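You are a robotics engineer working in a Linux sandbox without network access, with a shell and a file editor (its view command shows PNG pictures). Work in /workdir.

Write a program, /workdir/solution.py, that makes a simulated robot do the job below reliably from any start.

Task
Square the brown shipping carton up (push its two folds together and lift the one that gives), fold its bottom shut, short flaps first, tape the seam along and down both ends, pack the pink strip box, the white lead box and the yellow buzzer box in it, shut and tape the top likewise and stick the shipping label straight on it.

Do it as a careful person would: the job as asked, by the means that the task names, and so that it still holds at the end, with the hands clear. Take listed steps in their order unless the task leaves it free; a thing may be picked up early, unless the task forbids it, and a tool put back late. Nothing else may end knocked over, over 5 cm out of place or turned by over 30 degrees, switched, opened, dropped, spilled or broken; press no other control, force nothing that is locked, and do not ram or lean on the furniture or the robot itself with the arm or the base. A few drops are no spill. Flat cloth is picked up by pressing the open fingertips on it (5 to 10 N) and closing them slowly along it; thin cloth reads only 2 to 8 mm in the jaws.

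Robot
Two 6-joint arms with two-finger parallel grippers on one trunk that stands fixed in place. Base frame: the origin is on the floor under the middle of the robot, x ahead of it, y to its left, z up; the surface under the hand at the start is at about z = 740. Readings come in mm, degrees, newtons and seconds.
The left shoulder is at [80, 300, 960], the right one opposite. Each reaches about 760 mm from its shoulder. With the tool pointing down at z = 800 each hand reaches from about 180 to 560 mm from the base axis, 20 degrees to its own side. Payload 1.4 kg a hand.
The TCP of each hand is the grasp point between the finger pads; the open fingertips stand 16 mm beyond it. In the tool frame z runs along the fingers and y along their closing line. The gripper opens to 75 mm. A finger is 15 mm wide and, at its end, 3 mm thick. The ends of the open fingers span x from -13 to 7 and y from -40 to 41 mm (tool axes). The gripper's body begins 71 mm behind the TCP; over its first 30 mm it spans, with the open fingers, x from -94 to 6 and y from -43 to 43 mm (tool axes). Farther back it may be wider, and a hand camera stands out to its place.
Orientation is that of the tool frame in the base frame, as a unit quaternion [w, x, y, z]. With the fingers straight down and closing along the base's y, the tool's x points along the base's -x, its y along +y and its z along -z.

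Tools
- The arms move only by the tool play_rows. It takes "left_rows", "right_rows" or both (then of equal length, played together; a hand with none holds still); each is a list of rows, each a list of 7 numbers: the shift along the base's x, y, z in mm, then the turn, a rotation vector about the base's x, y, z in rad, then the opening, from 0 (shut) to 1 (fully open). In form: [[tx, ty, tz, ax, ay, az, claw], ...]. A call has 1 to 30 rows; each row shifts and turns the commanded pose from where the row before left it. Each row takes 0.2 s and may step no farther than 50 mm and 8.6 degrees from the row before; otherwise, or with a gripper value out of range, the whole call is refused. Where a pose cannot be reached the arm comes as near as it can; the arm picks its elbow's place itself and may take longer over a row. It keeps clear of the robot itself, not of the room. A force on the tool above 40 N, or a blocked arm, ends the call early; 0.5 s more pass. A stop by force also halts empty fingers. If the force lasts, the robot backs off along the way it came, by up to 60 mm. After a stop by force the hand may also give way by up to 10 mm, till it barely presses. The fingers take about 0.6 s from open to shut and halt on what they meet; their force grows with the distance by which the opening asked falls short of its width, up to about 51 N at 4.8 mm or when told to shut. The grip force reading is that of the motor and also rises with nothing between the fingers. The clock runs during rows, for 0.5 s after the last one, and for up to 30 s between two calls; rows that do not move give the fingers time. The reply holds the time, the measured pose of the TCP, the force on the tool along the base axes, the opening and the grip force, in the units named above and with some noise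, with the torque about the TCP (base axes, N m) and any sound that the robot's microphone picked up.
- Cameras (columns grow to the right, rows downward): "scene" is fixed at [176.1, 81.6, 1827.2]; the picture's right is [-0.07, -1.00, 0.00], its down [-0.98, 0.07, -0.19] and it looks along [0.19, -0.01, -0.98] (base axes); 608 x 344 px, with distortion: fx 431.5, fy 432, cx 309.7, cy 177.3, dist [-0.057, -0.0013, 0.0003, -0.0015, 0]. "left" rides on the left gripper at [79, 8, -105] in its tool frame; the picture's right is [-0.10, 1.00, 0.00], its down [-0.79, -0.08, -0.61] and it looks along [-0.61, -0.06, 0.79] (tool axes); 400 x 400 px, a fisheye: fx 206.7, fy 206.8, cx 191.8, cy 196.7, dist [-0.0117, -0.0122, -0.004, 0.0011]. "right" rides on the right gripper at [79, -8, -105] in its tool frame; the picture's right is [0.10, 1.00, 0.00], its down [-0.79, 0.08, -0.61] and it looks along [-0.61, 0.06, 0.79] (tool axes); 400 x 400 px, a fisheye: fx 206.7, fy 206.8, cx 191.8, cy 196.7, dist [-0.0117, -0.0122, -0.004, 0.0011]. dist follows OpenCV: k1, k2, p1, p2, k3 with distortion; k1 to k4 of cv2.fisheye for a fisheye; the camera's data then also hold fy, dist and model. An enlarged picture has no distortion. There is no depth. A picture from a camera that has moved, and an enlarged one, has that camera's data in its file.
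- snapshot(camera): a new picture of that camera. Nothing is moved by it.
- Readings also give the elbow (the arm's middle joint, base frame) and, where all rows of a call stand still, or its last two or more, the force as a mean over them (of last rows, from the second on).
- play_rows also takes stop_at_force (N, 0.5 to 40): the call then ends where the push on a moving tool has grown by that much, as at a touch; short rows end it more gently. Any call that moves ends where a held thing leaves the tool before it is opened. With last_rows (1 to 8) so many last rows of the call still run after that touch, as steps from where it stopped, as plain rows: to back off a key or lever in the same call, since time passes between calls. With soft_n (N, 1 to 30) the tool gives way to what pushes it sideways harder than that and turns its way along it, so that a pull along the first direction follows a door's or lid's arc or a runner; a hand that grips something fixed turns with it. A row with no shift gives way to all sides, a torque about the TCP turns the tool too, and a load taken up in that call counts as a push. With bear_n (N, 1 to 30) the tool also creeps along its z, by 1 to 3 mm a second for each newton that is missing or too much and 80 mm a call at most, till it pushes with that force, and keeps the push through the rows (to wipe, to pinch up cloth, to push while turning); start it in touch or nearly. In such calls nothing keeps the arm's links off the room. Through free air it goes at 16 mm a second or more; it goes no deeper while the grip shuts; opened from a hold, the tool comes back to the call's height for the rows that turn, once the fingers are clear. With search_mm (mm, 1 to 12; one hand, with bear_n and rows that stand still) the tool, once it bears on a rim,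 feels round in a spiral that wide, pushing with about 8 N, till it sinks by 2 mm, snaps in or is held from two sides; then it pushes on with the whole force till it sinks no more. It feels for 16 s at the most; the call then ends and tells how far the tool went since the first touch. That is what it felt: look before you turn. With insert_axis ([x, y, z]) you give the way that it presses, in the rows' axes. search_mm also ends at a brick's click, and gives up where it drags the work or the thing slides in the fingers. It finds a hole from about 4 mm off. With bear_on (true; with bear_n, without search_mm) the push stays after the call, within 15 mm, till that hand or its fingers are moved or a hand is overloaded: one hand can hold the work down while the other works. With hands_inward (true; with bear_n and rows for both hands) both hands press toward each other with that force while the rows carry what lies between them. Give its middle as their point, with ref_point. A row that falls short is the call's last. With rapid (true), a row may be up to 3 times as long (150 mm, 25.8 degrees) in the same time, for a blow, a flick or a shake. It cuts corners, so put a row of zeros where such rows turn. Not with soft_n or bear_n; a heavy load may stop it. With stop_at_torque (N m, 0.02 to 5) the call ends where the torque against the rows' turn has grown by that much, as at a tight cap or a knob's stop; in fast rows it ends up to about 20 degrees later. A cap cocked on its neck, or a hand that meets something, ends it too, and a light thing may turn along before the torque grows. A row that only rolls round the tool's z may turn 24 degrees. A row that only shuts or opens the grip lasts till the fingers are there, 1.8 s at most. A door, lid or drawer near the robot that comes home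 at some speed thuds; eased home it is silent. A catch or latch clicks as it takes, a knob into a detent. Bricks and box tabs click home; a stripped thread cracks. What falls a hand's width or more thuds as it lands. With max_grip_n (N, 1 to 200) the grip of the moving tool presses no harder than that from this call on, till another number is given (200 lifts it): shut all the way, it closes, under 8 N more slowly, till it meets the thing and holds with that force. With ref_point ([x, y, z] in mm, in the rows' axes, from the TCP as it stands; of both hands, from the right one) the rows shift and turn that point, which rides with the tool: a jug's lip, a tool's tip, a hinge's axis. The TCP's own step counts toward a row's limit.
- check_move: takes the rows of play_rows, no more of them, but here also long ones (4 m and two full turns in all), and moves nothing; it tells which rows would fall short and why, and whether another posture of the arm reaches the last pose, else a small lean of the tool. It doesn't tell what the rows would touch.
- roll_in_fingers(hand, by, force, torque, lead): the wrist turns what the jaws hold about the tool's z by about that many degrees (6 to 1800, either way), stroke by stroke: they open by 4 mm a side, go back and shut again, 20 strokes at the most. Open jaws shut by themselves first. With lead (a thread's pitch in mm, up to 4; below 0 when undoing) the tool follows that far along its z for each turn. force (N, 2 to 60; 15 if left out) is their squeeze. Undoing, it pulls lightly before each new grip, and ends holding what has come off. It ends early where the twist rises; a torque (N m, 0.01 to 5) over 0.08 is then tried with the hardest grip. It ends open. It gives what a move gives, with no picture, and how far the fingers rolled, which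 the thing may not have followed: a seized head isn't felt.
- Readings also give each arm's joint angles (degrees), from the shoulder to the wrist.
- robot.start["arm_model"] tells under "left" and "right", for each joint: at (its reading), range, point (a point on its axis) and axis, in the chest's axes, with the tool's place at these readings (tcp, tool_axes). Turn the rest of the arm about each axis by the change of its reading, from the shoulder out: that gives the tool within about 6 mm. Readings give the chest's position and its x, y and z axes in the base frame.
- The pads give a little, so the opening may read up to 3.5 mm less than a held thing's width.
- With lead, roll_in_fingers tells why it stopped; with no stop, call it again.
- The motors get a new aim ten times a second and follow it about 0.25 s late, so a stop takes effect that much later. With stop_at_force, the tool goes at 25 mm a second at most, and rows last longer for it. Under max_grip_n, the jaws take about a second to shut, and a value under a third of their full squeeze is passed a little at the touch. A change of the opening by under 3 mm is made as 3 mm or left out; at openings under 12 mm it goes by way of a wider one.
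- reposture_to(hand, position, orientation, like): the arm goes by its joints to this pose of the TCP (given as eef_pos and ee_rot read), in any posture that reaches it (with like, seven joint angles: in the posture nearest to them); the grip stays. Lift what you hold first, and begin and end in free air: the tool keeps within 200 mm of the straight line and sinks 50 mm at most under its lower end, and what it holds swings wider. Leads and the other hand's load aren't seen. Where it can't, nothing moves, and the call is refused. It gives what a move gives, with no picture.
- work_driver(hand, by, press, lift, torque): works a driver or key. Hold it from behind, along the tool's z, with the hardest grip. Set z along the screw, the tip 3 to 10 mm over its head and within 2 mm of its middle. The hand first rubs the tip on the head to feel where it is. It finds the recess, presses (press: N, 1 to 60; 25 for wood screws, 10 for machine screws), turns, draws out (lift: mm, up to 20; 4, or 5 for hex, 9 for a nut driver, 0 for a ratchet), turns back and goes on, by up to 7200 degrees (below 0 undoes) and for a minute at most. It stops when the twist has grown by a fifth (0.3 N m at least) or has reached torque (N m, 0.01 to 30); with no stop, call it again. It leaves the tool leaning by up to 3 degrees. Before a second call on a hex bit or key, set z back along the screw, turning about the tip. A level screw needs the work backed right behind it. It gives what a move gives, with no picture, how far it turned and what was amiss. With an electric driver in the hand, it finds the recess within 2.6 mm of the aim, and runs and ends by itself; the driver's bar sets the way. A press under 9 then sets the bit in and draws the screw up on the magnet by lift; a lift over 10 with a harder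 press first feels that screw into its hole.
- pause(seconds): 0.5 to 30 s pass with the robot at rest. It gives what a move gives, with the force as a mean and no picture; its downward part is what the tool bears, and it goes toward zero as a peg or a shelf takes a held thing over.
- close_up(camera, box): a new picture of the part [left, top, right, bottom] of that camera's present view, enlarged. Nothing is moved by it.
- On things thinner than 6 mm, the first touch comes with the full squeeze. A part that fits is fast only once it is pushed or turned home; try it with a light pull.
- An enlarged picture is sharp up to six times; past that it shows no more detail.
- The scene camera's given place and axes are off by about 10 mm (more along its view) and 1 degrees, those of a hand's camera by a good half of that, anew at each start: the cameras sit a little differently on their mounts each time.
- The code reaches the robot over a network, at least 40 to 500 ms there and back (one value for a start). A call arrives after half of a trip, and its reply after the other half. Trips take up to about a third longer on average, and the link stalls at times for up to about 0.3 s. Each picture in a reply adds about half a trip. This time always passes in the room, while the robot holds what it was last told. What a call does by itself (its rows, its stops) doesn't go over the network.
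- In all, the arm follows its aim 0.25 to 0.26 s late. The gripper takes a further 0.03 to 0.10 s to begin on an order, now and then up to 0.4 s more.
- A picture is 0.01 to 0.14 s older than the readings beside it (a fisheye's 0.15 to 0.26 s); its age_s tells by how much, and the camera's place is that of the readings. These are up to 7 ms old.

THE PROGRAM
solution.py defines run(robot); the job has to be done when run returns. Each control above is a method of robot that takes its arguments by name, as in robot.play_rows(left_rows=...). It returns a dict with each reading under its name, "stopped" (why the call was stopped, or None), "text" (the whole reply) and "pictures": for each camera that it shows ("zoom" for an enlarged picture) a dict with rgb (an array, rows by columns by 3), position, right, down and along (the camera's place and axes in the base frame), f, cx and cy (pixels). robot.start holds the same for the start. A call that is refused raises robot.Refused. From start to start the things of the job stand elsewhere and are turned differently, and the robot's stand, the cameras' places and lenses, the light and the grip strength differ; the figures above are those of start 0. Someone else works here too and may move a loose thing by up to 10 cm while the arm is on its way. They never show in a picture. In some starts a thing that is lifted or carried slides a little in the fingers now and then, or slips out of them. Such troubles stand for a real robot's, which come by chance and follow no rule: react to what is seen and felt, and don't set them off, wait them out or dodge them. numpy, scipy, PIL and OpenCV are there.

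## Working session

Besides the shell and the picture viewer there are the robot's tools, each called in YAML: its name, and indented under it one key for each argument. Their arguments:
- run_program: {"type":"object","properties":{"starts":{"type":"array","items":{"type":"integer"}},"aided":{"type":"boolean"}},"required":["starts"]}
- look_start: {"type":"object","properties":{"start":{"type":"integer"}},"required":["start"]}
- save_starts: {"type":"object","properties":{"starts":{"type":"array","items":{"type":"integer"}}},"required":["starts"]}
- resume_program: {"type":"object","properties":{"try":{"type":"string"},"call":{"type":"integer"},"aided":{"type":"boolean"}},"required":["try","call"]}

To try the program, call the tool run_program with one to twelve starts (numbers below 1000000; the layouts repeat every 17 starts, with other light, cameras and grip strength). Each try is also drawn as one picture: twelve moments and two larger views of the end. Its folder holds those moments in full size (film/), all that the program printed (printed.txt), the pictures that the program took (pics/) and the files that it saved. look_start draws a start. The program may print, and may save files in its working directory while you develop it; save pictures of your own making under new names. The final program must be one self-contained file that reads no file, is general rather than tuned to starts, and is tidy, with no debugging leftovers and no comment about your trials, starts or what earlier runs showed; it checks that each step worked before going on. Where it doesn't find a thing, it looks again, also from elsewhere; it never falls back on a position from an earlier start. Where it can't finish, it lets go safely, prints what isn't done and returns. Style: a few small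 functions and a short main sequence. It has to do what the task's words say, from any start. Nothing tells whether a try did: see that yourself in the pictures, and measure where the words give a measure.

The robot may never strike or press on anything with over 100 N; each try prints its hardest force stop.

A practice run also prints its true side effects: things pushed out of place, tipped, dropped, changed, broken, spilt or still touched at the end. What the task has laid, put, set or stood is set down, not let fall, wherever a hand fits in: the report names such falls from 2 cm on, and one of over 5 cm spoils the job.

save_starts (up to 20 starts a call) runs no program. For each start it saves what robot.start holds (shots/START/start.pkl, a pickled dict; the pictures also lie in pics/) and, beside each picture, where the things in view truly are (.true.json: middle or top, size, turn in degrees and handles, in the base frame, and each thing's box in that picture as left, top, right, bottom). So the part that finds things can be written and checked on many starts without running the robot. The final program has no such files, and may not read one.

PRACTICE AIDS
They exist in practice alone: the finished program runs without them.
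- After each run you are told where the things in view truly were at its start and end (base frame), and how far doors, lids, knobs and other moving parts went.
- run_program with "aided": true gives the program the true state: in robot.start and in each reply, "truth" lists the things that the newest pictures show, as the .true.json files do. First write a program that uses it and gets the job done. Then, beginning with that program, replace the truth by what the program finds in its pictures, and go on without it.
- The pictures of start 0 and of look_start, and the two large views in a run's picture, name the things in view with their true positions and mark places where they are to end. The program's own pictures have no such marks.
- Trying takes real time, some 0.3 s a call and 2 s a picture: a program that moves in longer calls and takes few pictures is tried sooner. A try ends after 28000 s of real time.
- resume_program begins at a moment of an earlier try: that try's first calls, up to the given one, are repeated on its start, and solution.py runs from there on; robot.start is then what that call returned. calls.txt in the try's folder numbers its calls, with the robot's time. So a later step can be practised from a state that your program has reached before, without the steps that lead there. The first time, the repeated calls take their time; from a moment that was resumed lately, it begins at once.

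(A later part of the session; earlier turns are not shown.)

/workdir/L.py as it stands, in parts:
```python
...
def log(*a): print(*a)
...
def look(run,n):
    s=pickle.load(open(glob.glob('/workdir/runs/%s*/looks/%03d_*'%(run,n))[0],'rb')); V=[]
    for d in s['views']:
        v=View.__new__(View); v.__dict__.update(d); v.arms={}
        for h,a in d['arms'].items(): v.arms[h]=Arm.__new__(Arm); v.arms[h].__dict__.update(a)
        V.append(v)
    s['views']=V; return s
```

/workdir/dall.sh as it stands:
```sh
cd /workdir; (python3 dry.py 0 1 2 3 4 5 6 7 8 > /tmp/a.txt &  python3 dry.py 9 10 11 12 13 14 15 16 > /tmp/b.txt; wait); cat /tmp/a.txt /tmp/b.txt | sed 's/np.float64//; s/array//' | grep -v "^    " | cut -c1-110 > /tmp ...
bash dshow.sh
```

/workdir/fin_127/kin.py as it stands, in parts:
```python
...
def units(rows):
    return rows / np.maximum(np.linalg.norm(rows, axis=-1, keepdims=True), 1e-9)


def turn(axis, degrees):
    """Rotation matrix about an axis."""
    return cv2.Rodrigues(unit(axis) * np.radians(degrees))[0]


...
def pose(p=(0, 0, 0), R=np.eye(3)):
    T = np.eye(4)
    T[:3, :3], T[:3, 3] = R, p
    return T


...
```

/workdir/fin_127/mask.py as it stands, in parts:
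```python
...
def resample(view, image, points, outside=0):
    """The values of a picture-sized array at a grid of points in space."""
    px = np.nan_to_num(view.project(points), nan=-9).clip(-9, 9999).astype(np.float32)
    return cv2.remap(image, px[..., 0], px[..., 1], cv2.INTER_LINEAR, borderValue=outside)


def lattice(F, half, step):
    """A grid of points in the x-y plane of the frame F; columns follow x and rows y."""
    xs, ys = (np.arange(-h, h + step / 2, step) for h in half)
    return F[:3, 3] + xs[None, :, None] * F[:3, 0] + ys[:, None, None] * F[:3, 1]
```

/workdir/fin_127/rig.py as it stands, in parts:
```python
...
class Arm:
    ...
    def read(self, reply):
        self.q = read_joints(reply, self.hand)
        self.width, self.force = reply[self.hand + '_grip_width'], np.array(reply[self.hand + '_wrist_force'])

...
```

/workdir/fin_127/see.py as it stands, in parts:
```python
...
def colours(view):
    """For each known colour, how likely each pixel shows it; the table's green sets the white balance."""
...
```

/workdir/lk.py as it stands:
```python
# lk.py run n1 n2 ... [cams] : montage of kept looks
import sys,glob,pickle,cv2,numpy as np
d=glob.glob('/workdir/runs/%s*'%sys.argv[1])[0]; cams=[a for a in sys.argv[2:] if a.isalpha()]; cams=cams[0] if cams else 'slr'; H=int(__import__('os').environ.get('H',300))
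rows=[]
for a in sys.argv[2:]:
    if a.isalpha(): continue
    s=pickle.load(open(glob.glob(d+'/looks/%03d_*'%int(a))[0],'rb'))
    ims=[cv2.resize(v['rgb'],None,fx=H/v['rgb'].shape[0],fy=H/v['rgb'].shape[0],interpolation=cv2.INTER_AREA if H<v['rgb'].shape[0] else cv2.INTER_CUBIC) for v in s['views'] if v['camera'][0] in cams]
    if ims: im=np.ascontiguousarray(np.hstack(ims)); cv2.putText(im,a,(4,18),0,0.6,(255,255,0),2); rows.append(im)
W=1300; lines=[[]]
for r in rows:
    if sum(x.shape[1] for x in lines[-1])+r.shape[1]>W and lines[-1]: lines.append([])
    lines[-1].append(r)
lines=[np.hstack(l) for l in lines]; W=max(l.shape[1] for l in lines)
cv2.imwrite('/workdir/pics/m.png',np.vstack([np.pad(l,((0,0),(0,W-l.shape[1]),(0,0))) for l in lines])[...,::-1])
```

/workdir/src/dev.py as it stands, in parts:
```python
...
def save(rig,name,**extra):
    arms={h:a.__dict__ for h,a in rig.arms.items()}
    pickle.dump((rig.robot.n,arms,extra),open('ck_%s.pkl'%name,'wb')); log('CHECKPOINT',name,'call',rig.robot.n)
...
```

View /workdir/pics/m.png

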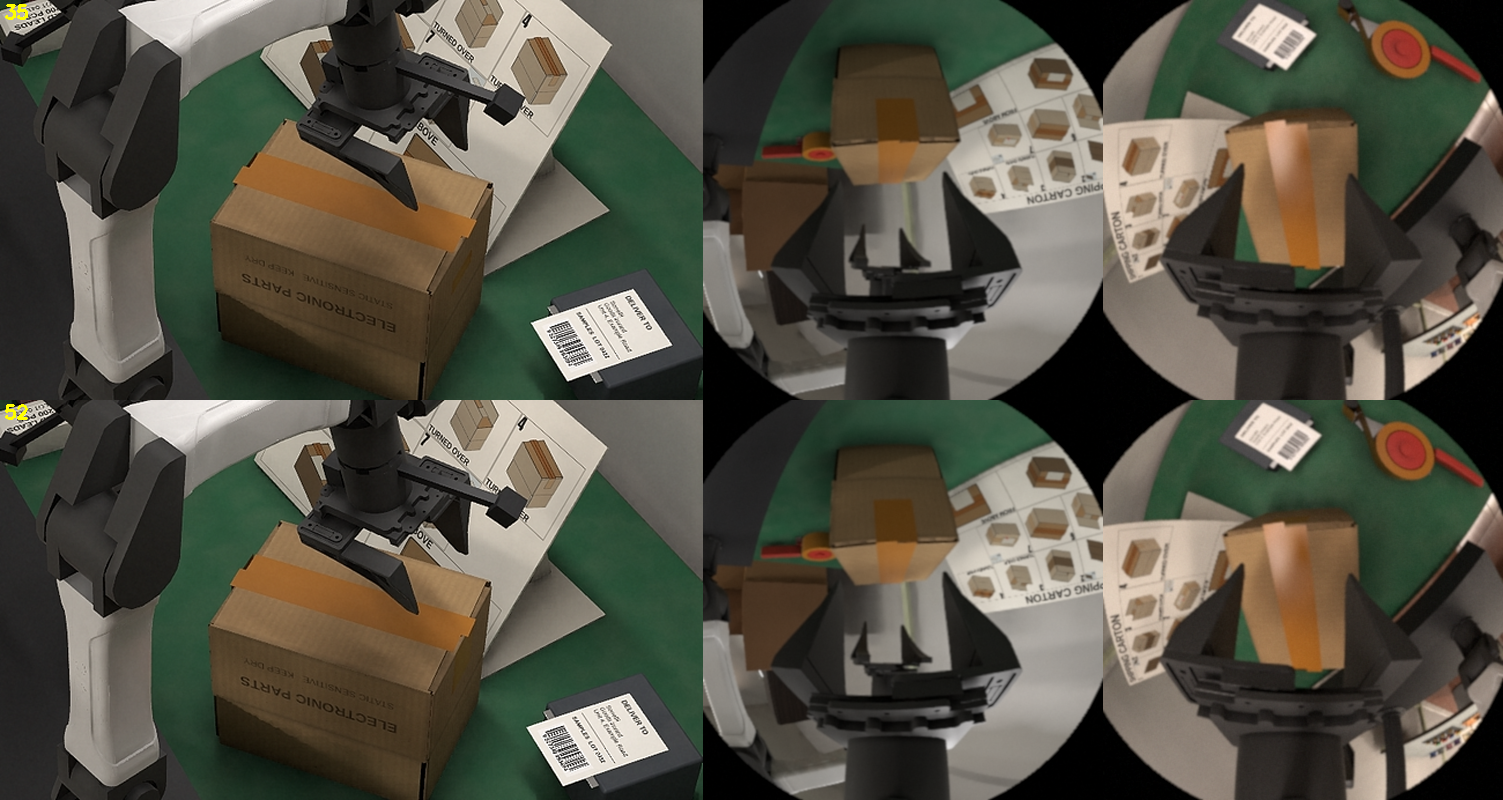

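```bash
cd /workdir && cat > /tmp/t7.py <<'E'
import os,sys,glob
os.environ['MODS']='kin cam plan rig mask cal see things carton hands track world handle fold job'; exec(open('/workdir/L.py').read())
np.set_printoptions(precision=0,suppress=True,linewidth=250)
def tc(view,F,half):
    colours(view)
    grid = lattice(F, (half, 48), 4)
    seen = resample(view, view.free, grid) * (units(view.T[:3, 3] - grid) @ F[:3, 2] > 0.3)
    logs = 100 * np.log(resample(view, cv2.GaussianBlur(view.rgb.astype(np.float32), (0, 0), 1), grid) + 2)
    d=np.median(logs[9:16],0)-np.median(np.r_[logs[:4],logs[-4:]],0)
    return np.where(seen.min(0)[:,None]>0.9,d,np.nan)
def S_after(run,n):
    for k in (1,2):
        try:
            s=look(run,n+k)
            if 'found' in s and isinstance(s['found'],tuple): return s['found'][0]
        except Exception: pass
s=look('129_start94',35); S=S_after('129_start94',35)
for v in s['views']:
    d=tc(v,S@pose(3*Z),102); print(v.camera,'hue',(d[:,0]-d[:,2])[::2]); print('   bright',d.mean(1)[::2])
rows=[]
for f in sorted(glob.glob('runs/12[5-9]_start*/looks/*seam*')):
    run=f.split('/')[1]; n=int(os.path.basename(f)[:3]); s=look(run,n)
    if 'label' in s['step']: continue
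    S=S_after(run,n)
    if S is None: continue
    faces = [(S @ pose((-114, 0, -20), turn(Y, -90)), 14), (S @ pose(3 * Z), 102), (S @ pose((114, 0, -20), turn(Y, 90)), 14)]
    out=[]
    for F,half in faces:
        D=np.array([tc(v,F,half) for v in s['views']]); hue=np.abs(D[...,0]-D[...,2]); br=D.mean(-1)
        near=np.isfinite(hue[[v.camera!='scene' for v in s['views']]]).any(0)
        out.append((int(4*near.sum()),int(4*(near&~(hue>11).any(0)).sum()),int(4*(near&~((hue>11)|(br>10)).any(0)).sum())))
    if any(o[1] for o in out) or any(o[0]==0 for o in out): print(run,int(run.split('start')[1])%17,n,s['step'][:2],out)
E
python3 /tmp/t7.py
```

```text
scene hue [59. 55. 57. 56. 56. nan nan nan nan nan nan nan nan nan nan nan nan nan nan nan nan nan 63. 63. 64. 65.]
   bright [-16. -18. -19. -16. -17.  nan  nan  nan  nan  nan  nan  nan  nan  nan  nan  nan  nan  nan  nan  nan  nan  nan -24. -22. -21. -19.]
left hue [59. 59. 58. 56. 54. 53. 51. 49. 47. 45. nan nan nan nan nan nan nan nan nan nan nan nan nan nan nan nan]
   bright [ -8. -18. -18. -17. -17. -17. -15. -14. -13. -11.  nan  nan  nan  nan  nan  nan  nan  nan  nan  nan  nan  nan  nan  nan  nan  nan]
right hue [ nan  nan  nan  nan  nan  nan  nan  nan  78.  73.  69.  65.  60.  52.  45.  36.  25.  16.  10.   4.  -1.  -9. -12. -13. -14. -15.]
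   bright [ nan  nan  nan  nan  nan  nan  nan  nan -29. -24. -23. -21. -18. -14. -14. -12.  -6.  -1.   5.  10.  14.  20.  25.  27.  30.  32.]
126_start51 0 35 04 [(32, 0, 0), (148, 0, 0), (0, 0, 0)]
126_start53 2 41 04 [(32, 0, 0), (128, 0, 0), (0, 0, 0)]
126_start55 4 43 04 [(32, 0, 0), (156, 0, 0), (0, 0, 0)]
126_start56 5 39 04 [(32, 0, 0), (152, 0, 0), (0, 0, 0)]
126_start57 6 41 04 [(32, 0, 0), (152, 0, 0), (0, 0, 0)]
126_start58 7 55 04 [(32, 32, 32), (120, 28, 0), (32, 32, 28)]
126_start59 8 39 04 [(32, 0, 0), (132, 0, 0), (0, 0, 0)]
126_start60 9 35 04 [(32, 0, 0), (112, 16, 4), (0, 0, 0)]
126_start63 12 45 04 [(32, 0, 0), (152, 0, 0), (0, 0, 0)]
126_start63 12 94 09 [(32, 32, 32), (164, 84, 12), (32, 32, 28)]
126_start63 12 107 09 [(32, 32, 32), (160, 64, 4), (32, 32, 28)]
126_start63 12 122 09 [(32, 32, 32), (164, 80, 8), (32, 32, 28)]
126_start63 12 135 09 [(32, 32, 32), (208, 132, 72), (0, 0, 0)]
126_start66 15 87 09 [(32, 0, 0), (152, 0, 0), (0, 0, 0)]
127_start69 1 37 04 [(32, 0, 0), (136, 0, 0), (0, 0, 0)]
127_start69 1 75 09 [(32, 32, 32), (208, 100, 72), (0, 0, 0)]
127_start69 1 92 09 [(32, 0, 0), (188, 0, 0), (0, 0, 0)]
127_start69 1 107 09 [(32, 0, 0), (208, 0, 0), (0, 0, 0)]
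127_start70 2 39 04 [(32, 0, 0), (116, 0, 0), (0, 0, 0)]
127_start70 2 79 09 [(32, 0, 0), (208, 0, 0), (0, 0, 0)]
127_start71 3 39 04 [(32, 0, 0), (140, 0, 0), (0, 0, 0)]
127_start71 3 79 09 [(32, 0, 0), (132, 0, 0), (0, 0, 0)]
127_start72 4 40 04 [(32, 32, 32), (124, 32, 0), (32, 32, 32)]
127_start72 4 99 09 [(32, 32, 32), (160, 24, 0), (32, 32, 32)]
127_start75 7 52 04 [(32, 0, 0), (104, 0, 0), (0, 0, 0)]
127_start75 7 95 09 [(32, 0, 0), (140, 0, 0), (0, 0, 0)]
127_start77 9 43 04 [(32, 0, 0), (148, 8, 0), (0, 0, 0)]
127_start77 9 81 09 [(32, 32, 32), (164, 12, 8), (32, 32, 32)]
127_start82 14 91 09 [(32, 32, 32), (152, 0, 0), (32, 32, 28)]
129_start85 0 35 04 [(32, 0, 0), (140, 0, 0), (0, 0, 0)]
129_start86 1 37 04 [(32, 0, 0), (116, 0, 0), (0, 0, 0)]
129_start86 1 84 09 [(32, 0, 0), (208, 0, 0), (0, 0, 0)]
129_start87 2 39 04 [(32, 0, 0), (140, 0, 0), (0, 0, 0)]
129_start87 2 81 09 [(32, 0, 0), (176, 0, 0), (0, 0, 0)]
129_start89 4 41 04 [(32, 0, 0), (136, 0, 0), (0, 0, 0)]
129_start89 4 102 09 [(32, 0, 0), (144, 0, 0), (0, 0, 0)]
129_start91 6 38 04 [(32, 0, 0), (116, 0, 0), (0, 0, 0)]
129_start93 8 44 04 [(32, 0, 0), (140, 0, 0), (0, 0, 0)]
129_start94 9 35 04 [(32, 0, 0), (208, 32, 8), (0, 0, 0)]
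129_start94 9 52 04 [(32, 0, 0), (204, 28, 8), (0, 0, 0)]
129_start94 9 69 04 [(32, 0, 0), (208, 36, 16), (0, 0, 0)]
129_start94 9 86 04 [(32, 0, 0), (208, 44, 8), (0, 0, 0)]
129_start96 11 41 04 [(32, 0, 0), (120, 0, 0), (0, 0, 0)]
129_start99 14 46 04 [(32, 0, 0), (140, 0, 0), (0, 0, 0)]
```

```bash
cd /workdir && sed -n 11,100p runs/129_start100/log.txt | cut -c1-170 | grep -v score; sed -n 1,135p fin/fold.py
```

```text
edge 160 wall 605 flat [305. -61.] -121 err [-0.6 -2.7] 0.4|gun [ 349. -434.] -1 err [0.9 1.7] 0.1|label [ 460. -289.] 1 err [-1.1  1.8] 0.2|yellow [412. 382.] 96 err [-0
== 1 erect call 88 t103
parking white (180, 20, 40, 0) 2
     to (240, 370, 60) 10
   #2 t132 white [212. 364.] 61 err [ 1.8 -0.7] 0.2 ['s', 'l']
    arrived [1.3 1.1 0.6]
   grip t138 l at [226.8 391.1 774.3] err [ 1.6  2.5 -0.9] 0.4deg F [-3.1 -3.5  1.5] w 54.1
   #3 t148 white [243. 369.] 60 err [ 0.8 -0.3] 0.8 ['s', 'l']
parking pink (0, 0, 0, 0) 10
     to (360, 475, 180) 10
   #4 t154 pink [359. 252.] 145 err [ 0.9 -0.1] -0.2 ['s', 'l']
    arrived [-0.3 -0.  -0.4]
   grip t161 l at [358.4 253.6 774.8] err [ 2.  -0.2 -0.2] 0.4deg F [-3.   0.5  1.3] w 51.0
   #5 t173 pink [355. 475.] -0 err [-0.2 -0.6] -0.5 ['s', 'l']
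site (-70, -20, 0) worth -3
   #6 t183 slr [263.5 -30.3 747. ] yaw -30.5 tip 0 w=2 n=0 f=0 l=0 r=0 fit 0.25 | off [0.  0.7] 0.1  tip 0
STOP  [('right', '1', '8.0')] []
STOP  [('right', '1', '21.0')] []
   drawn t194 l at [313.6  59.6 767.6] err [-0.1  9.7  0.8] 1.9deg F [0.8 4.2 7.1] w 0.0
   drawn t194 r at [ 359.6 -134.4  768.6] err [-11.4   1.8   1.8] 2.4deg F [-8.4  1.6  9.7] w 0.0
   #7 t198 sl [271.8 -39.  747.7] yaw -3.9 tip 0 w=3 n=0 f=0 l=0 r=0 fit 0.35 | off [ 0.1 -1.3] 0.1  tip 0
STOP  [('right', '6', '8.0')] []
   #8 t203 sl [270.7 -38.9 747.5] yaw -3.9 tip 0 w=3 n=0 f=0 l=0 r=0 fit 0.33 | off [-1.  -1.2] 0.1  tip 0
STOP stopped in row 1 (left hand): the arm was blocked (arm near the other arm); the commanded pose is now the measured one [('left', '1', '8.0'), ('right', '1', '9.0')] 
   drawn t210 l at [320.8  53.  767.4] err [ 1.3 10.2  0.6] 2.5deg F [ 4.8  3.9 10.2] w 0.0
   drawn t210 r at [ 317.1 -148.9  769.1] err [-16.5   2.9   2.3] 4.0deg F [-9.8  1.3 10.7] w 0.0
   #9 t214 sl [270.8 -39.9 747.6] yaw -4.3 tip 0 w=3 n=0 f=0 l=0 r=0 fit 0.32 | off [-0.9 -1.4] -0.2  tip 0
ANCHOR right True [ 0.6 -1.6  1.3 -1.8 -1.6 -0.8] time: 216.0
left_eef_pos: [330.7, 43.1, 823.6]
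left_ee_rot: [0.068, 0.372, 0.926, 0.008]
left_wrist_force: [2.8, -3.5, -0.6]
left_torque: [0.04, -0.02, -0.05]
left_grip_width: 0.0
left_grasp_force: 36
   #10 t218 sl [271.  -39.6 747.6] yaw -4.1 tip 0 w=3 n=0 f=0 l=0 r=0 fit 0.33 | off [-0.6 -1.1] 0.0  tip 0
   drawn t227 l at [319.9  52.8 767.4] err [ 0.8 10.1  0.6] 2.1deg F [3.5 2.9 9.3] w 0.0
   drawn t227 r at [ 325.3 -153.4  768.8] err [-8.6 -1.7  2. ] 2.7deg F [-6.4  0.5  9.9] w 0.0
   #11 t231 sl [271.9 -41.2 747.6] yaw -4.3 tip 0 w=3 n=0 f=0 l=0 r=0 fit 0.34 | off [-0.4 -1.5] -0.0  tip 0
ANCHOR right True [ 0.6 -1.4  1.  -2.3 -1.7 -0.8] time: 233.0
left_eef_pos: [332.5, 41.8, 825.9]
left_ee_rot: [0.072, 0.369, 0.926, 0.005]
left_wrist_force: [3.2, -3.5, -1.0]
left_torque: [0.08, -0.03, -0.05]
left_grip_width: 0.0
left_grasp_force: 36
STOP  [('right', '1', '11.0')] []
   #12 t237 sl [271.9 -40.7 748. ] yaw -4.2 tip 0 w=3 n=0 f=0 l=0 r=0 fit 0.33 | off [-0.4 -1. ] 0.1  tip 0
STOP  [('left', '1', '3.0')] []
STOP  [('right', '1', '17.0')] []
STOP  [('right', '1', '15.0')] []
   drawn t246 l at [321.8  48.8 767.8] err [2.6 6.1 1. ] 1.2deg F [3.8 3.2 7.8] w 0.0
   drawn t246 r at [ 328.3 -154.1  769.3] err [-5.5 -2.3  2.5] 1.8deg F [-7.1 -1.5  6.9] w 0.0
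   #13 t248 s [272.4 -43.4 741.8] yaw -4.3 tip 0 w=-2 n=0 f=0 l=0 r=0 fit 0.15 | off [ 0.4 -2.4] -0.2  tip 0
ANCHOR left False [ 0.3  0.9  0.6 -0.7 -0.6 -0.5] time: 250.5
left_eef_pos: [333.9, 38.5, 820.7]
left_ee_rot: [0.077, 0.371, 0.926, 0.003]
left_wrist_force: [-0.9, -0.8, 1.3]
left_torque: [0.04, 0.01, 0.02]
left_grip_width: 0.0
left_grasp_force: 36.1
ANCHOR right False [ 0.4 -1.3  0.6 -0.6 -0.6 -0.4] time: 252.2
left_eef_pos: [334.0, 38.7, 820.5]
left_ee_rot: [0.077, 0.371, 0.926, 0.004]
left_wrist_force: [-1.0, -0.1, 0.6]
left_torque: [0.05, 0.0, -0.02]
left_grip_width: 0.0
left_grasp_force: 36.1
   #14 t256 slr [271.4 -40.8 746.1] yaw -3.9 tip 0 w=2 n=0 f=0 l=0 r=0 fit 0.26 | off [-0.6  0.2] 0.3  tip 0
STOP stopped in row 1 (left hand): the arm was blocked (arm near the other arm); the commanded pose is now the measured one [] []
STOP  [('right', '4', '3.0')] []
   drawn t263 l at [320.   52.4 767.3] err [0.9 9.6 0.5] 2.0deg F [ 3.2  2.6 10.7] w 0.0
   drawn t263 r at [ 324.7 -153.1  769.3] err [-9.1 -1.4  2.5] 2.1deg F [-6.9  0.4  6.8] w 0.0
   #15 t267 sl [271.7 -42.6 747.5] yaw -4.2 tip 0 w=3 n=0 f=0 l=0 r=0 fit 0.31 | off [-0.5 -1.2] 0.0  tip 0
ANCHOR right True [ 0.6 -1.2  1.5 -1.9 -1.1 -0.8] time: 269.0
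left_eef_pos: [330.9, 43.7, 823.5]
left_ee_rot: [0.064, 0.37, 0.927, 0.01]
left_wrist_force: [0.9, -0.7, -2.7]
left_torque: [0.03, -0.08, -0.07]
left_grip_width: 0.0
left_grasp_force: 36.7
   #16 t273 sl [271.6 -42.4 747.7] yaw -4.1 tip 0 w=3 n=0 f=0 l=0 r=0 fit 0.34 | off [-0.5 -1. ] 0.1  tip 0
STOP  [('right', '1', '10.0')] []
   drawn t282 l at [323.3  47.2 767.8] err [4.  4.4 1. ] 0.9deg F [6.8 0.4 7.2] w 0.0
   drawn t282 r at [ 325.6 -153.7  769.4] err [-8.2 -1.9  2.6] 2.5deg F [-7.3 -0.2  8.5] w 0.0
   #17 t286 sl [271.4 -43.8 747.8] yaw -4.0 tip 0 w=3 n=0 f=0 l=0 r=0 fit 0.35 | off [-0.2 -1.8] 0.1  tip 0
MISHAP the flat carton could not be drawn into place call 258 
from handle import *

BOTTOM_UP, UPRIGHT = TABLE + 178, TABLE + 103


def lip_hover(S):
    return lip_tool(S, 8, -28) @ pose((16, 0, -12))


def squaring_poses(S):
    carton = Carton(S, walls=2)
    folds, square = fold_tools(under(carton), 0, (10, 14)), carton.changed(walls=87).S @ pose(-50 * X)
    return {'left': [folds['left'], lip_hover(square), lip_hover(square @ pose(-18 * X)), lip_tool(square, 22)], 'right': [folds['right'], shifted(folds['right'], -18 * X)]}


def pressing_tools(F, spots, up=0):
    """Both hands on their spots on the flat carton whose middle is F."""
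    places = {hand: apply(F, spot + up * Z) for hand, spot in spots.items()}
    return {hand: natural(hand, p, np.interp(np.linalg.norm(p - arm_base(hand)), (480, 600), (5, 24))) for hand, p in places.items()}


def draw_flat(rig):
    """Press on the flat carton with both hands and draw it to where it can be squared up."""
    S, will_do = site(rig, flat_carton(seam_frame(400, -35, TABLE, 5)), squaring_poses, (0, 7, -7, 14))
    goal = S @ inv(FLAT_OPENING)
    for _ in range(6):
        T, rise = flat_middle(rig.carton), 150 * np.sin(np.radians(rig.carton.angles['walls']))
        if will_do(T @ FLAT_OPENING):
            return
        far, angle = gap(T, goal)
        step = blend(T, goal, min(1, 45 / max(angle, 1)))
        across = turn(Z, azimuth_of(step[:3, :3] @ T[0, :3]) / -2) @ Y
        outward = np.clip(295 - T[0, 3] + 95 * abs(across[0]), 0, 60)
        spots = {hand: apply(inv(T), T[:3, 3] + SIDE[hand] * 95 * across + outward * X) + 4.5 * Z for hand in SIDE}
        reach(rig, lambda S: pressing_tools(flat_middle(rig.carton), spots, 50 + rise), 0, 'walls')
        T = flat_middle(rig.carton)
        rig.move(pressing_tools(T, spots, 10))
        rig.settle(*SIDE)
        rig.move(pressing_tools(T, spots), push=dict.fromkeys(SIDE, -6 * Z), speed=15)
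        note_carton(rig, flat_carton(step))
        for s in np.r_[np.linspace(0.15, 1, 3 + int(far / 50)), 1]:
            goals = pressing_tools(pose(blend(T, step, s)[:3, 3], blend(T, step, s * s)[:3, :3]), spots)
            ahead = {hand: (apply(P, TIP) - apply(rig.arms[hand].at(), TIP)) * (1, 1, 0) for hand, P in goals.items()}
            pushes = {hand: 3.5 * way / max(8, np.linalg.norm(way)) - 6 * Z for hand, way in ahead.items()}
            rig.firm({hand: [P] for hand, P in goals.items()}, pushes, dict.fromkeys(SIDE, Z), speed=60)
        status(rig, 'drawn')  #D
        rig.relax(*SIDE)
        rig.move({hand: arm.at() for hand, arm in rig.arms.items()}, push=dict.fromkeys(SIDE, NONE))
        lift(rig, *SIDE, by=(50 + rise) * Z)
        see_carton(rig, 'walls')
    raise Failed('the flat carton could not be drawn into place')


def span(rig):
    return np.linalg.norm(np.subtract(*(apply(arm.at(), TIP) for arm in rig.arms.values())))


def push_folds(rig, effort):
    """Stand a left finger behind one fold, push the other against it and lift that one as it gives."""
    start = rig.carton.angles['walls'] * (rig.carton.angles['walls'] > 6)
    reach(rig, lambda S: fold_tools(under(rig.carton), start, (12, 14), 50), {'left': 0, 'right': 0.16}, 'walls')
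    F, u = under(rig.carton), rig.carton.S[:3, 0]

    def push_to(angle, force):
        rig.move(fold_tools(F, angle), push={'left': force * u - 5 * Z, 'right': -force * turn(F[:3, 1], -0.33 * angle) @ u}, speed=40)
    rig.move(fold_tools(F, start, (7, 11), 14), speed=70)
    rig.settle(*SIDE)
    rig.move(fold_tools(F, start, (6, 10), 1.5), push={'left': -4 * Z, 'right': -1.5 * Z * (start == 0)}, speed=10)
    F = shifted(F, u * (apply(inv(F) @ rig.arms['left'].at(), TIP)[0] + 115))
    rig.move(fold_tools(F, start, (0, -4)), push={'left': 3 * u - 5 * Z, 'right': -4 * u - Z}, speed=12)
    status(rig, 'touch')  #D
    flat = span(rig)
    for angle, force in ((1, effort), (7, effort), (12, effort - 2), (18, 13), (25, 10), (45, 7), (70, 5), (86, 4)):
        if angle > start:
            push_to(angle, force)
            log('    span', angle, '%.0f' % (flat - span(rig)))  #D
        if angle == 45 and start == 0 and flat - span(rig) < 12:
            push_to(20, 3)
            push_to(4, 1)
            break
    status(rig, 'squared')  #D
    rig.move({'left': rig.arms['left'].aim, 'right': shifted(rig.arms['right'].aim, -3 * Z)}, push={'left': -2 * Z, 'right': -0.5 * u - 6 * Z})
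    rig.move({'left': shifted(rig.arms['left'].aim, -45 * u)}, push={'left': -Z}, speed=50)
    status(rig, 'left off')  #D
    lift(rig, 'left', by=-15 * u + 70 * Z)
    see_carton(rig, 'walls', walls=86 if angle > 45 else 2)


def square_up(rig):
    """Square the lying carton; the right hand ends holding its walls upright."""
    for effort in (20, 24, 27, 27):
        draw_flat(rig)
        push_folds(rig, effort)
        if rig.carton.angles['walls'] > 70:
            return
        lift(rig, 'right', by=30 * rig.carton.S[:3, 0] + 50 * Z)
        see_carton(rig, 'walls')
    raise Failed('the carton did not square up')


def caught_flap(rig, hand):
    """Whether the shut jaws have the card between them; from then on its loss is noticed."""
    arm = rig.arms[hand]
    status(rig, 'flap', [hand])  #D
    arm.least_width = 1.0 * (arm.claw == 0 and 1.5 < arm.width < 6)
    return arm.least_width > 0


def stand_up(rig, goal, along, leaving={}):
    """Take the lying carton by a place along its upper flap and stand it on the goal, while the other hand may leave it."""
    left = rig.arms['left']
    reach(rig, lambda S: {'left': lip_hover(far_wall_frame(rig.carton) @ pose(along * X))}, 0.8, *(['walls'] if leaving else []))
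    check(rig.carton.angles['walls'] > 60, 'the carton has fallen flat again')
    S = far_wall_frame(rig.carton) @ pose(along * X)
    pivot = apply(S, (0, -79, -103 if rig.carton.angles['other'] else -178))

    def tilted(angle, off):
        edge = apply(S, (0, 77, 77))
        return shifted(lip_tool(S, off), apply(about(pivot, S[:3, 0], -angle), edge) - edge)
    rig.move({'left': [shifted(lip_tool(S, 10, 0), -12 * S[:3, 0]), lip_tool(S, 22)]}, speed=50)
    rig.settle('left')
    rig.move({'left': tilted(1, 11)}, {'left': 26 / 75}, speed=60)
    rig.move({'left': [tilted(8, 6), tilted(16, 2), tilted(24, 0)], **leaving}, {'left': 0}, dict.fromkeys(leaving, NONE), speed=160)
    check(caught_flap(rig, 'left'), 'the flap was not caught')
    note_carton(rig, by_far_wall(goal, **{**rig.carton.angles, **({'walls': 40} if leaving else {})}))
    if leaving:
        rig.move({'right': shifted(rig.arms['right'].aim, 90 * S[:3, 0] + 40 * S[:3, 2] - 20 * Z), 'left': shifted(left.aim, 25 * Z)})
    first, last = left.aim, hang_tool(goal @ pose(along * X))
    rig.move({'left': [shifted(blend(first, last, s), (46 * np.sin(np.pi * s) + 24 * s) * Z) for s in np.linspace(0, 1, 7)[1:]]})
    rig.settle('left')
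    rig.grip({'left': 0}, max_grip_n=3)
    rig.move({'left': last}, speed=25)
    rig.settle('left', tries=2)
    rig.grip({'left': 0}, max_grip_n=200)
    status(rig, 'stood', ['left'])  #D
```

```bash
cd /workdir && grep -n "natural(" fin/*.py | grep -v "^fin/x"; sed -n 250,282p runs/129_start85/log.txt | cut -c1-150 | grep -v "dab t"; echo; sed -n 272,300p runs/129_start87/log.txt | cut -c1-150| grep -v "dab t"; grep -h "label end" runs/12[5-9]*/log.txt | sed 's/(array//;s/np.float64//' | cut -c1-70 | awk '{printf "%s | ", $0} NR%2==0{print ""}' | sed 's/ *label end //g; s/yaw//g'
```

```text
fin/fold.py:19:    return {hand: natural(hand, p, np.interp(np.linalg.norm(p - arm_base(hand)), (480, 600), (5, 24))) for hand, p in places.items()}
fin/hands.py:27:def natural(hand, p, tilt):
    gun score 1.77
   #78 t1467 gun [ 521. -409.] -12 err [-0.5  2.8] 0.3 ['s', 'r']
== 11 stick_label call 914 t1467
label grip (40, 38) 10
site (0, 0, -10) worth 10
shy 1
   #79 t1480 slr [ 354.4 -163.8  843. ] yaw 33.2 tip 0 w=92 n=90 f=90 l=89 r=89 fit 0.33 | off [-0.7  1.4] -0.9  tip 0
   slid t1495 l at [479.5 128.2 823.2] err [-2.8  8.1 -2.5] 2.1deg F [-0.3  8.1  1.8] w 57.8
   slid t1495 r at [329.5 -87.5 828. ] err [ 13.1 -10.6  -1.1] 4.5deg F [ -3.5 -10.6   8.4] w 56.8
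STOP stopped in row 4 (right hand): the held thing left the tool; the commanded pose is now the measured one [] []
   #80 t1500 slr [410.4  11.2 843. ] yaw -7.5 tip 0 w=92 n=90 f=90 l=89 r=89 fit 0.31 | off [-0.5 -0.3] -0.7  tip 0
    label score 2.49
   #81 t1514 label [ 601. -253.] -13 err [-1.3  0.8] 0.4 ['s', 'r']
     label up (array([233., 182.,  67.]), 'yaw', np.float64(-0.9460447029985204), 'tilt', 35) w 3.4
   #83 t1536 slr [411.3  12.1 843. ] yaw -7.0 tip 0 w=92 n=90 f=90 l=89 r=89 fit 0.44 | off [0.5 0.6] -0.2  tip 0
     label over (array([-19., -27.,  84.]), 'yaw', np.float64(90.55811395699082), 'tilt', 43) w 2.4
     label end (array([ -7., -43.,   2.]), 'yaw', np.float64(92.55811395699082), 'tilt', 0) w 75.0
camera left (-100, 62, 0, 230) 10 1.00
camera right (80, 62, 0, 230) 10 1.00
   #87 t1629 slr [409.9  11.5 843. ] yaw -7.1 tip 0 w=92 n=90 f=90 l=89 r=89 fit 0.21 | off [-1.2  0.1] -0.2  tip 0
    label on top 0.66
    label at (array([ -8.9, -41.4]), np.float64(-175.88466501975336))
== 12 withdraw call 1017 t1629
DONE t1640

== 11 stick_label call 981 t1369
label grip (20, 30) 10
site (0, 0, 0) worth 10
shy 0
   #85 t1380 slr [440.9 -19.6 843. ] yaw 55.5 tip 0 w=93 n=90 f=90 l=89 r=89 fit 0.40 | off [ 1.5 -0.4] -0.4  tip 0
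   slid t1393 l at [452.8 133.9 822.7] err [-12.5   1.   -3. ] 3.4deg F [1.2 7.1 5.1] w 56.4
   slid t1393 r at [ 356.3 -105.   830.3] err [ 27.2 -13.8   4.7] 7.9deg F [ 0.8 -8.8  5.4] w 56.4
   #86 t1396 slr [407.5  13.  843. ] yaw 4.1 tip 0 w=93 n=90 f=90 l=89 r=89 fit 0.38 | off [ 1.4 -0.4] -0.0  tip 0
    label score 2.55
   #87 t1409 label [ 650. -273.] -23 err [0.4 1.4] 0.0 ['s', 'r']
     label up (array([305., 224., -27.]), 'yaw', np.float64(-28.809256089099705), 'tilt', 2) w 0.0
MISHAP the label has stayed on its feeder call 1017 
   #89 t1433 slr [406.9  12.2 843. ] yaw 4.6 tip 0 w=93 n=94 f=95 l=82 r=83 fit 0.57 | off [ 0.8 -1.2] 0.4 f+4 l-7 r-7 tip 0
    gun score 1.97
   #90 t1433 gun [ 619. -523.] 23 ['s']
    label score 2.46
   #91 t1433 label [ 654. -274.] -24 err [0.6 1.1] 0.7 ['s', 'r']
label grip (10, 30) 10
site (0, 0, 0) worth 10
    label score 2.47
   #92 t1446 label [ 655. -274.] -25 err [1.9 0.8] -0.2 ['s', 'r']
     label up (array([283., 183.,  66.]), 'yaw', np.float64(-26.249075588081965), 'tilt', 36) w 0.2
   #94 t1468 slr [406.9  12.6 843. ] yaw 4.8 tip 0 w=93 n=94 f=95 l=82 r=83 fit 0.44 | off [ 0.8 -0.8] 0.6 f+4 l-7 r-7 tip 0
     label over (array([-16., -31.,  82.]), 'yaw', np.float64(91.538606837462), 'tilt', 45) w 0.0
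([ -6., -26.,   2.]), '', (87.37334796538356), 'tilt |([ -4., -34.,   2.]), '', (88.93735658667411), 'tilt | 
([ -1., -33.,   2.]), '', (88.62316467166987), 'tilt |([  2., -34.,   2.]), '', (89.50164385550895), 'tilt | 
([ -3., -25.,   2.]), '', (89.07547283005955), 'tilt |([  5., -30.,   2.]), '', (89.49350825400676), 'tilt | 
([ -1., -21.,   2.]), '', (87.31764609664592), 'tilt |([  1., -27.,   2.]), '', (88.36170900255081), 'tilt | 
([ -5., -34.,   2.]), '', (87.93396311553576), 'tilt |([ -0., -32.,   2.]), '', (88.81943182079296), 'tilt | 
([  2., -35.,   3.]), '', (91.4382118321043), 'tilt' |([ -6., -29.,   2.]), '', (90.55148642349504), 'tilt | 
([  5., -32.,   2.]), '', (88.76448625942045), 'tilt |([ -6., -30.,   2.]), '', (89.5653751715312), 'tilt' | 
([ -4., -31.,   2.]), '', (90.89022453115874), 'tilt |([  1., -25.,   2.]), '', (88.08095681455656), 'tilt | 
([ -7., -43.,   2.]), '', (92.55811395699082), 'tilt |([ -2., -27.,   2.]), '', (89.8704112854929), 'tilt' | 
([ -4., -32.,   2.]), '', (91.538606837462), 'tilt', |([ -2., -31.,   2.]), '', (89.36317634012013), 'tilt | 
([ -2., -32.,   2.]), '', (89.04285191347131), 'tilt |([ -3., -29.,   2.]), '', (89.39877047208999), 'tilt | 
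([ -1., -29.,   2.]), '', (89.54346060247423), 'tilt |([ -4., -31.,   2.]), '', (89.60345425775834), 'tilt | 
([ -1., -36.,   2.]), '', (89.76061259401894), 'tilt |([ -5., -30.,   2.]), '', (89.13541092563415), 'tilt | 
```

```bash
cd /workdir && H=330 python3 lk.py 129_start85 84 85 sr; awk '$1>=945 && $1<=975' runs/129_start85/trace.txt | cut -c1-200; grep "dab t" runs/129_start85/log.txt | head -3 | cut -c1-150
```

```text
945 t1519.3 1 settle<take_label<stick_label | r q [ -4.   36.9 116.8 -24.4  25.2  66.8] trail [-0.2  1.2 -0.9 -0.9 -1.  -0.3] F [-2.6  0.5  1.9  7.   7.   4. ] w 39.8 g 0 
946 t1520.5 1 settle<take_label<stick_label | r q [ -4.   36.7 117.5 -24.3  25.2  67. ] trail [-0.2 -1.   0.4  0.7  1.   0.5] F [ 2.5 -0.5 -2.5 -3.  -6.  -4. ] w 39.8 g 0 
947 t1522.0 1 grip<take_label<stick_label | r q [ -4.6  34.7 117.5 -24.8  27.4  67.8] trail [ 0.4  1.   0.4  1.2 -1.2 -0.3] F [-1.6 -0.7  4.   3.  -3.   8. ] w 4.8 g 52 
948 t1525.8 14 move<take_label<stick_label | r q [ -4.5  12.4 127.5 -18.6  28.6  70.6] trail [-0.3 -1.   0.8  0.9  1.1  0.6] F [ 3.6  0.8 -1.6 -8.  -8.  -3. ] w 3.5 g 50 
949 t1527.2 0 peek<labellog<take_label 
953 t1533.1 15 move<travel<reach | r q [27.  44.6 58.9 74.5 49.1 -1.4] trail [ 0.1  0.6 -0.8  1.1  1.7 -1.7] F [-7.2 -1.6 -2.8 -8.  -2.   2. ] w 2.2 g 50 
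954 t1534.3 1 settle<reach<lay_label | r q [26.8 44.5 58.7 75.5 50.2 -3.4] trail [-0.2 -1.  -0.6  0.4  1.4 -0.8] F [-0.7  0.3 -3.  -8.  -4.  -4. ] w 2.1 g 51 
956 t1536.4 0 glance<see_carton<reach 
961 t1541.1 4 move<lay_label<stick_label | r q [26.9 44.8 63.8 69.3 50.4 -3.5] trail [-0.   1.7 -0.   0.2  0.3 -0.3] F [-2.3 -0.5  0.6 -2.   1.   1. ] w 2.7 g 50 
962 t1542.2 1 settle<lay_label<stick_label | r q [26.9 45.8 63.3 70.1 50.3 -3.4] trail [-0.   1.4 -1.1  0.6 -1.1  0.7] F [-7.1 -2.5 -1.1 10.  -3.   3. ] w 2.7 g 52 
963 t1543.4 1 settle<lay_label<stick_label | r q [26.9 45.8 61.7 70.7 49.8 -3.1] trail [-0.  -1.   0.1 -0.  -1.   0.6] F [-0.9  0.6 -1.9 11.  -2.   5. ] w 0.8 g 50 
964 t1544.6 1 settle<lay_label<stick_label | r q [27.  45.8 63.  70.  49.5 -2.8] trail [-0.1 -1.3  0.5 -0.3 -0.7  0.3] F [6.1 1.2 0.7 4.  5.  0. ] w 2.2 g 51 
965 t1546.6 4 move<lay_label<stick_label | r q [25.9 46.  68.5 65.4 49.6 -4.8] trail [-0.2 -0.4  0.7 -0.5 -0.7 -0.3] F [ 3.   2.   1.8  6.   9.  -3. ] w 0.6 g 51 
966 t1547.7 1 settle<lay_label<stick_label | r q [25.9 45.9 67.7 66.1 49.6 -4.7] trail [-0.2 -0.9 -0.1  0.   0.9  0.6] F [-2.   0.9 -1.5 -4.  -9.   1. ] w 0.7 g 51 
967 t1549.5 4 move<lay_label<stick_label | r q [24.8 46.3 73.  61.5 49.6 -6.2] trail [-0.2  1.1  0.8 -0.6  0.5 -0.6] F [-0.8 -0.3  1.6 -8.   4.  -4. ] w 0.7 g 51 
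968 t1551.1 3 move<lay_label<stick_label | r q [24.1 46.7 75.7 59.  50.8 -6.8] trail [-0.1  1.9  0.8 -1.3 -0.9 -0.9] F [-0.7  0.   2.1  0.   2.  -2. ] w 1.3 g 49 
969 t1552.3 1 settle<lay_label<stick_label | r q [24.4 47.2 76.  58.8 51.7 -7.1] trail [ 0.1  2.3  0.5 -1.6 -2.9 -0.8] F [ -2.6   0.8   3.2 -10.  -20.   -3. ] w 0.6 g 52 
970 t1553.4 1 settle<lay_label<stick_label | r q [24.4 47.5 75.3 59.7 51.4 -7.3] trail [ 0.1  2.3 -0.3 -2.9 -4.4 -0.6] F [-6.1 -1.9  5.2 33.  31.  10. ] w 0.4 g 51 
971 t1554.6 1 settle<lay_label<stick_label | r q [24.4 47.6 75.4 59.7 51.5 -6.7] trail [ 0.1  2.2  0.8 -3.4 -4.5  0. ] F [-0.9 -1.1  6.5  2.  -9.   5. ] w 0.4 g 51 
972 t1555.9 2 move<lay_label<stick_label | r q [24.1 47.6 76.4 58.8 52.7 -6.1] trail [ 0.4  1.8  0.9 -2.6 -3.9 -0.6] F [  0.8   1.2   4.7 -13.  -20.   -4. ] w 0.1 g 50 
973 t1557.0 1 settle<lay_label<stick_label | r q [24.2 47.7 76.6 58.7 52.8 -6.3] trail [ 0.6  2.4  0.7 -3.9 -5.8 -1.3] F [ -4.7  -0.7   6.5 -11.  -24.   -9. ] w 0.1 g 51 
974 t1558.3 1 settle<lay_label<stick_label | r q [24.4 47.8 76.2 58.9 52.6 -7. ] trail [ 0.4  3.  -0.5 -4.1 -5.6 -1.4] F [-4.9 -5.   8.8 54.  50.  15. ] w 0.1 g 51 
975 t1559.4 1 settle<lay_label<stick_label | r q [24.4 48.  76.2 58.7 53.  -7.3] trail [ 0.4  3.3  0.8 -3.9 -6.  -1.1] F [-1.1 -2.3  9.1 20.  11.  -3. ] w 0.1 g 51 
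   dab t1566 l at [385.9  61.5 865.1] err [ 3.7 -6.7  8.6] 3.0deg F [0.7 0.5 8.9] w 0.0
   dab t1578 l at [385.1  28.  862.6] err [ 7.8 -0.5  6.1] 2.4deg F [-0.7  0.5 10.1] w 0.0
   dab t1583 l at [378.8 -14.9 862.2] err [ 6.7 -1.7  5.7] 2.2deg F [ 0.5  0.8 10.4] w 0.0
```

View /workdir/pics/m.png

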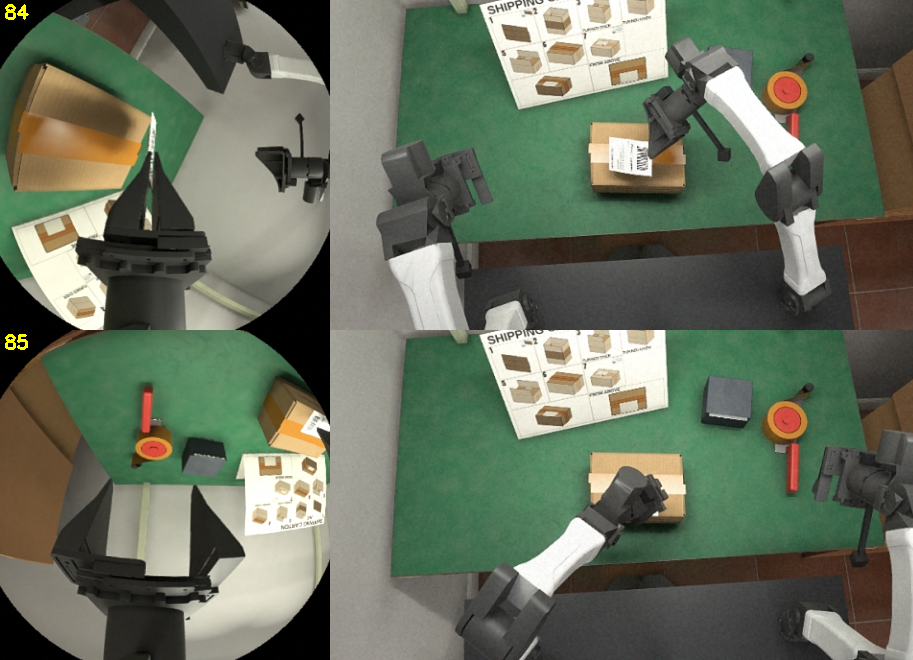

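```bash
cd /workdir && ls runs/129_start85/ runs/129_start85/film | head -40; python3 -c "
from PIL import Image
im=Image.open('runs/129_start85/film.png'); print(im.size); w,h=im.size; im.crop((0,int(h*0.55),w,h)).save('pics/m.png')"; grep -rn "LABEL_ASIDE\|ASIDE" --include=*.py . -l | head; ls *.md notes* 2>/dev/null
```

```text
runs/129_start85/:
calls.txt
ck00.pkl
ck01.pkl
ck02.pkl
ck03.pkl
ck04.pkl
ck05.pkl
ck06.pkl
ck07.pkl
ck08.pkl
ck09.pkl
ck10.pkl
ck11.pkl
ck12.pkl
ck14.pkl
film
film.png
log.txt
looks
pics
printed.txt
solution.py
trace.txt

runs/129_start85/film:
00_0s.png
01_47s.png
02_100s.png
03_205s.png
04_319s.png
05_499s.png
06_709s.png
07_835s.png
08_1030s.png
09_1307s.png
10_1522s.png
11_1641s.png
(1280, 1000)
./solution.py
./fin_124/job.py
./fin_127/job.py
./fin_pre125/job.py
./fin/job.py
./runs/127_start84/solution.py
./runs/124_start36/solution.py
./runs/129_start87/solution.py
./runs/124_start44/solution.py
./runs/129_start95/solution.py
```

View /workdir/pics/m.png

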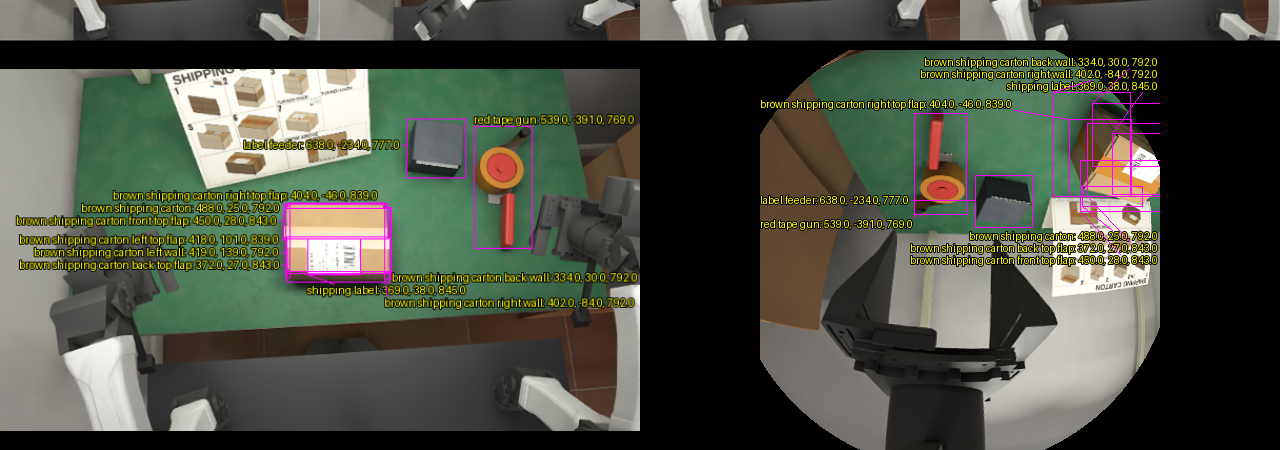

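```bash
cd /workdir && python3 - <<'E'
import os
os.environ['MODS']='kin cam plan rig mask cal see things carton hands track world handle fold job'; exec(open('/workdir/L.py').read())
s=look('129_start85',1); V=[v for v in s['views'] if v.camera=='scene']
cv2.imwrite('pics/m.png',np.hstack([cv2.resize(v.rgb,(800,int(800*v.rgb.shape[0]/v.rgb.shape[1])),interpolation=cv2.INTER_CUBIC)[:440] for v in V[1:3]])[...,::-1])
E
```

```text
(no output)
```

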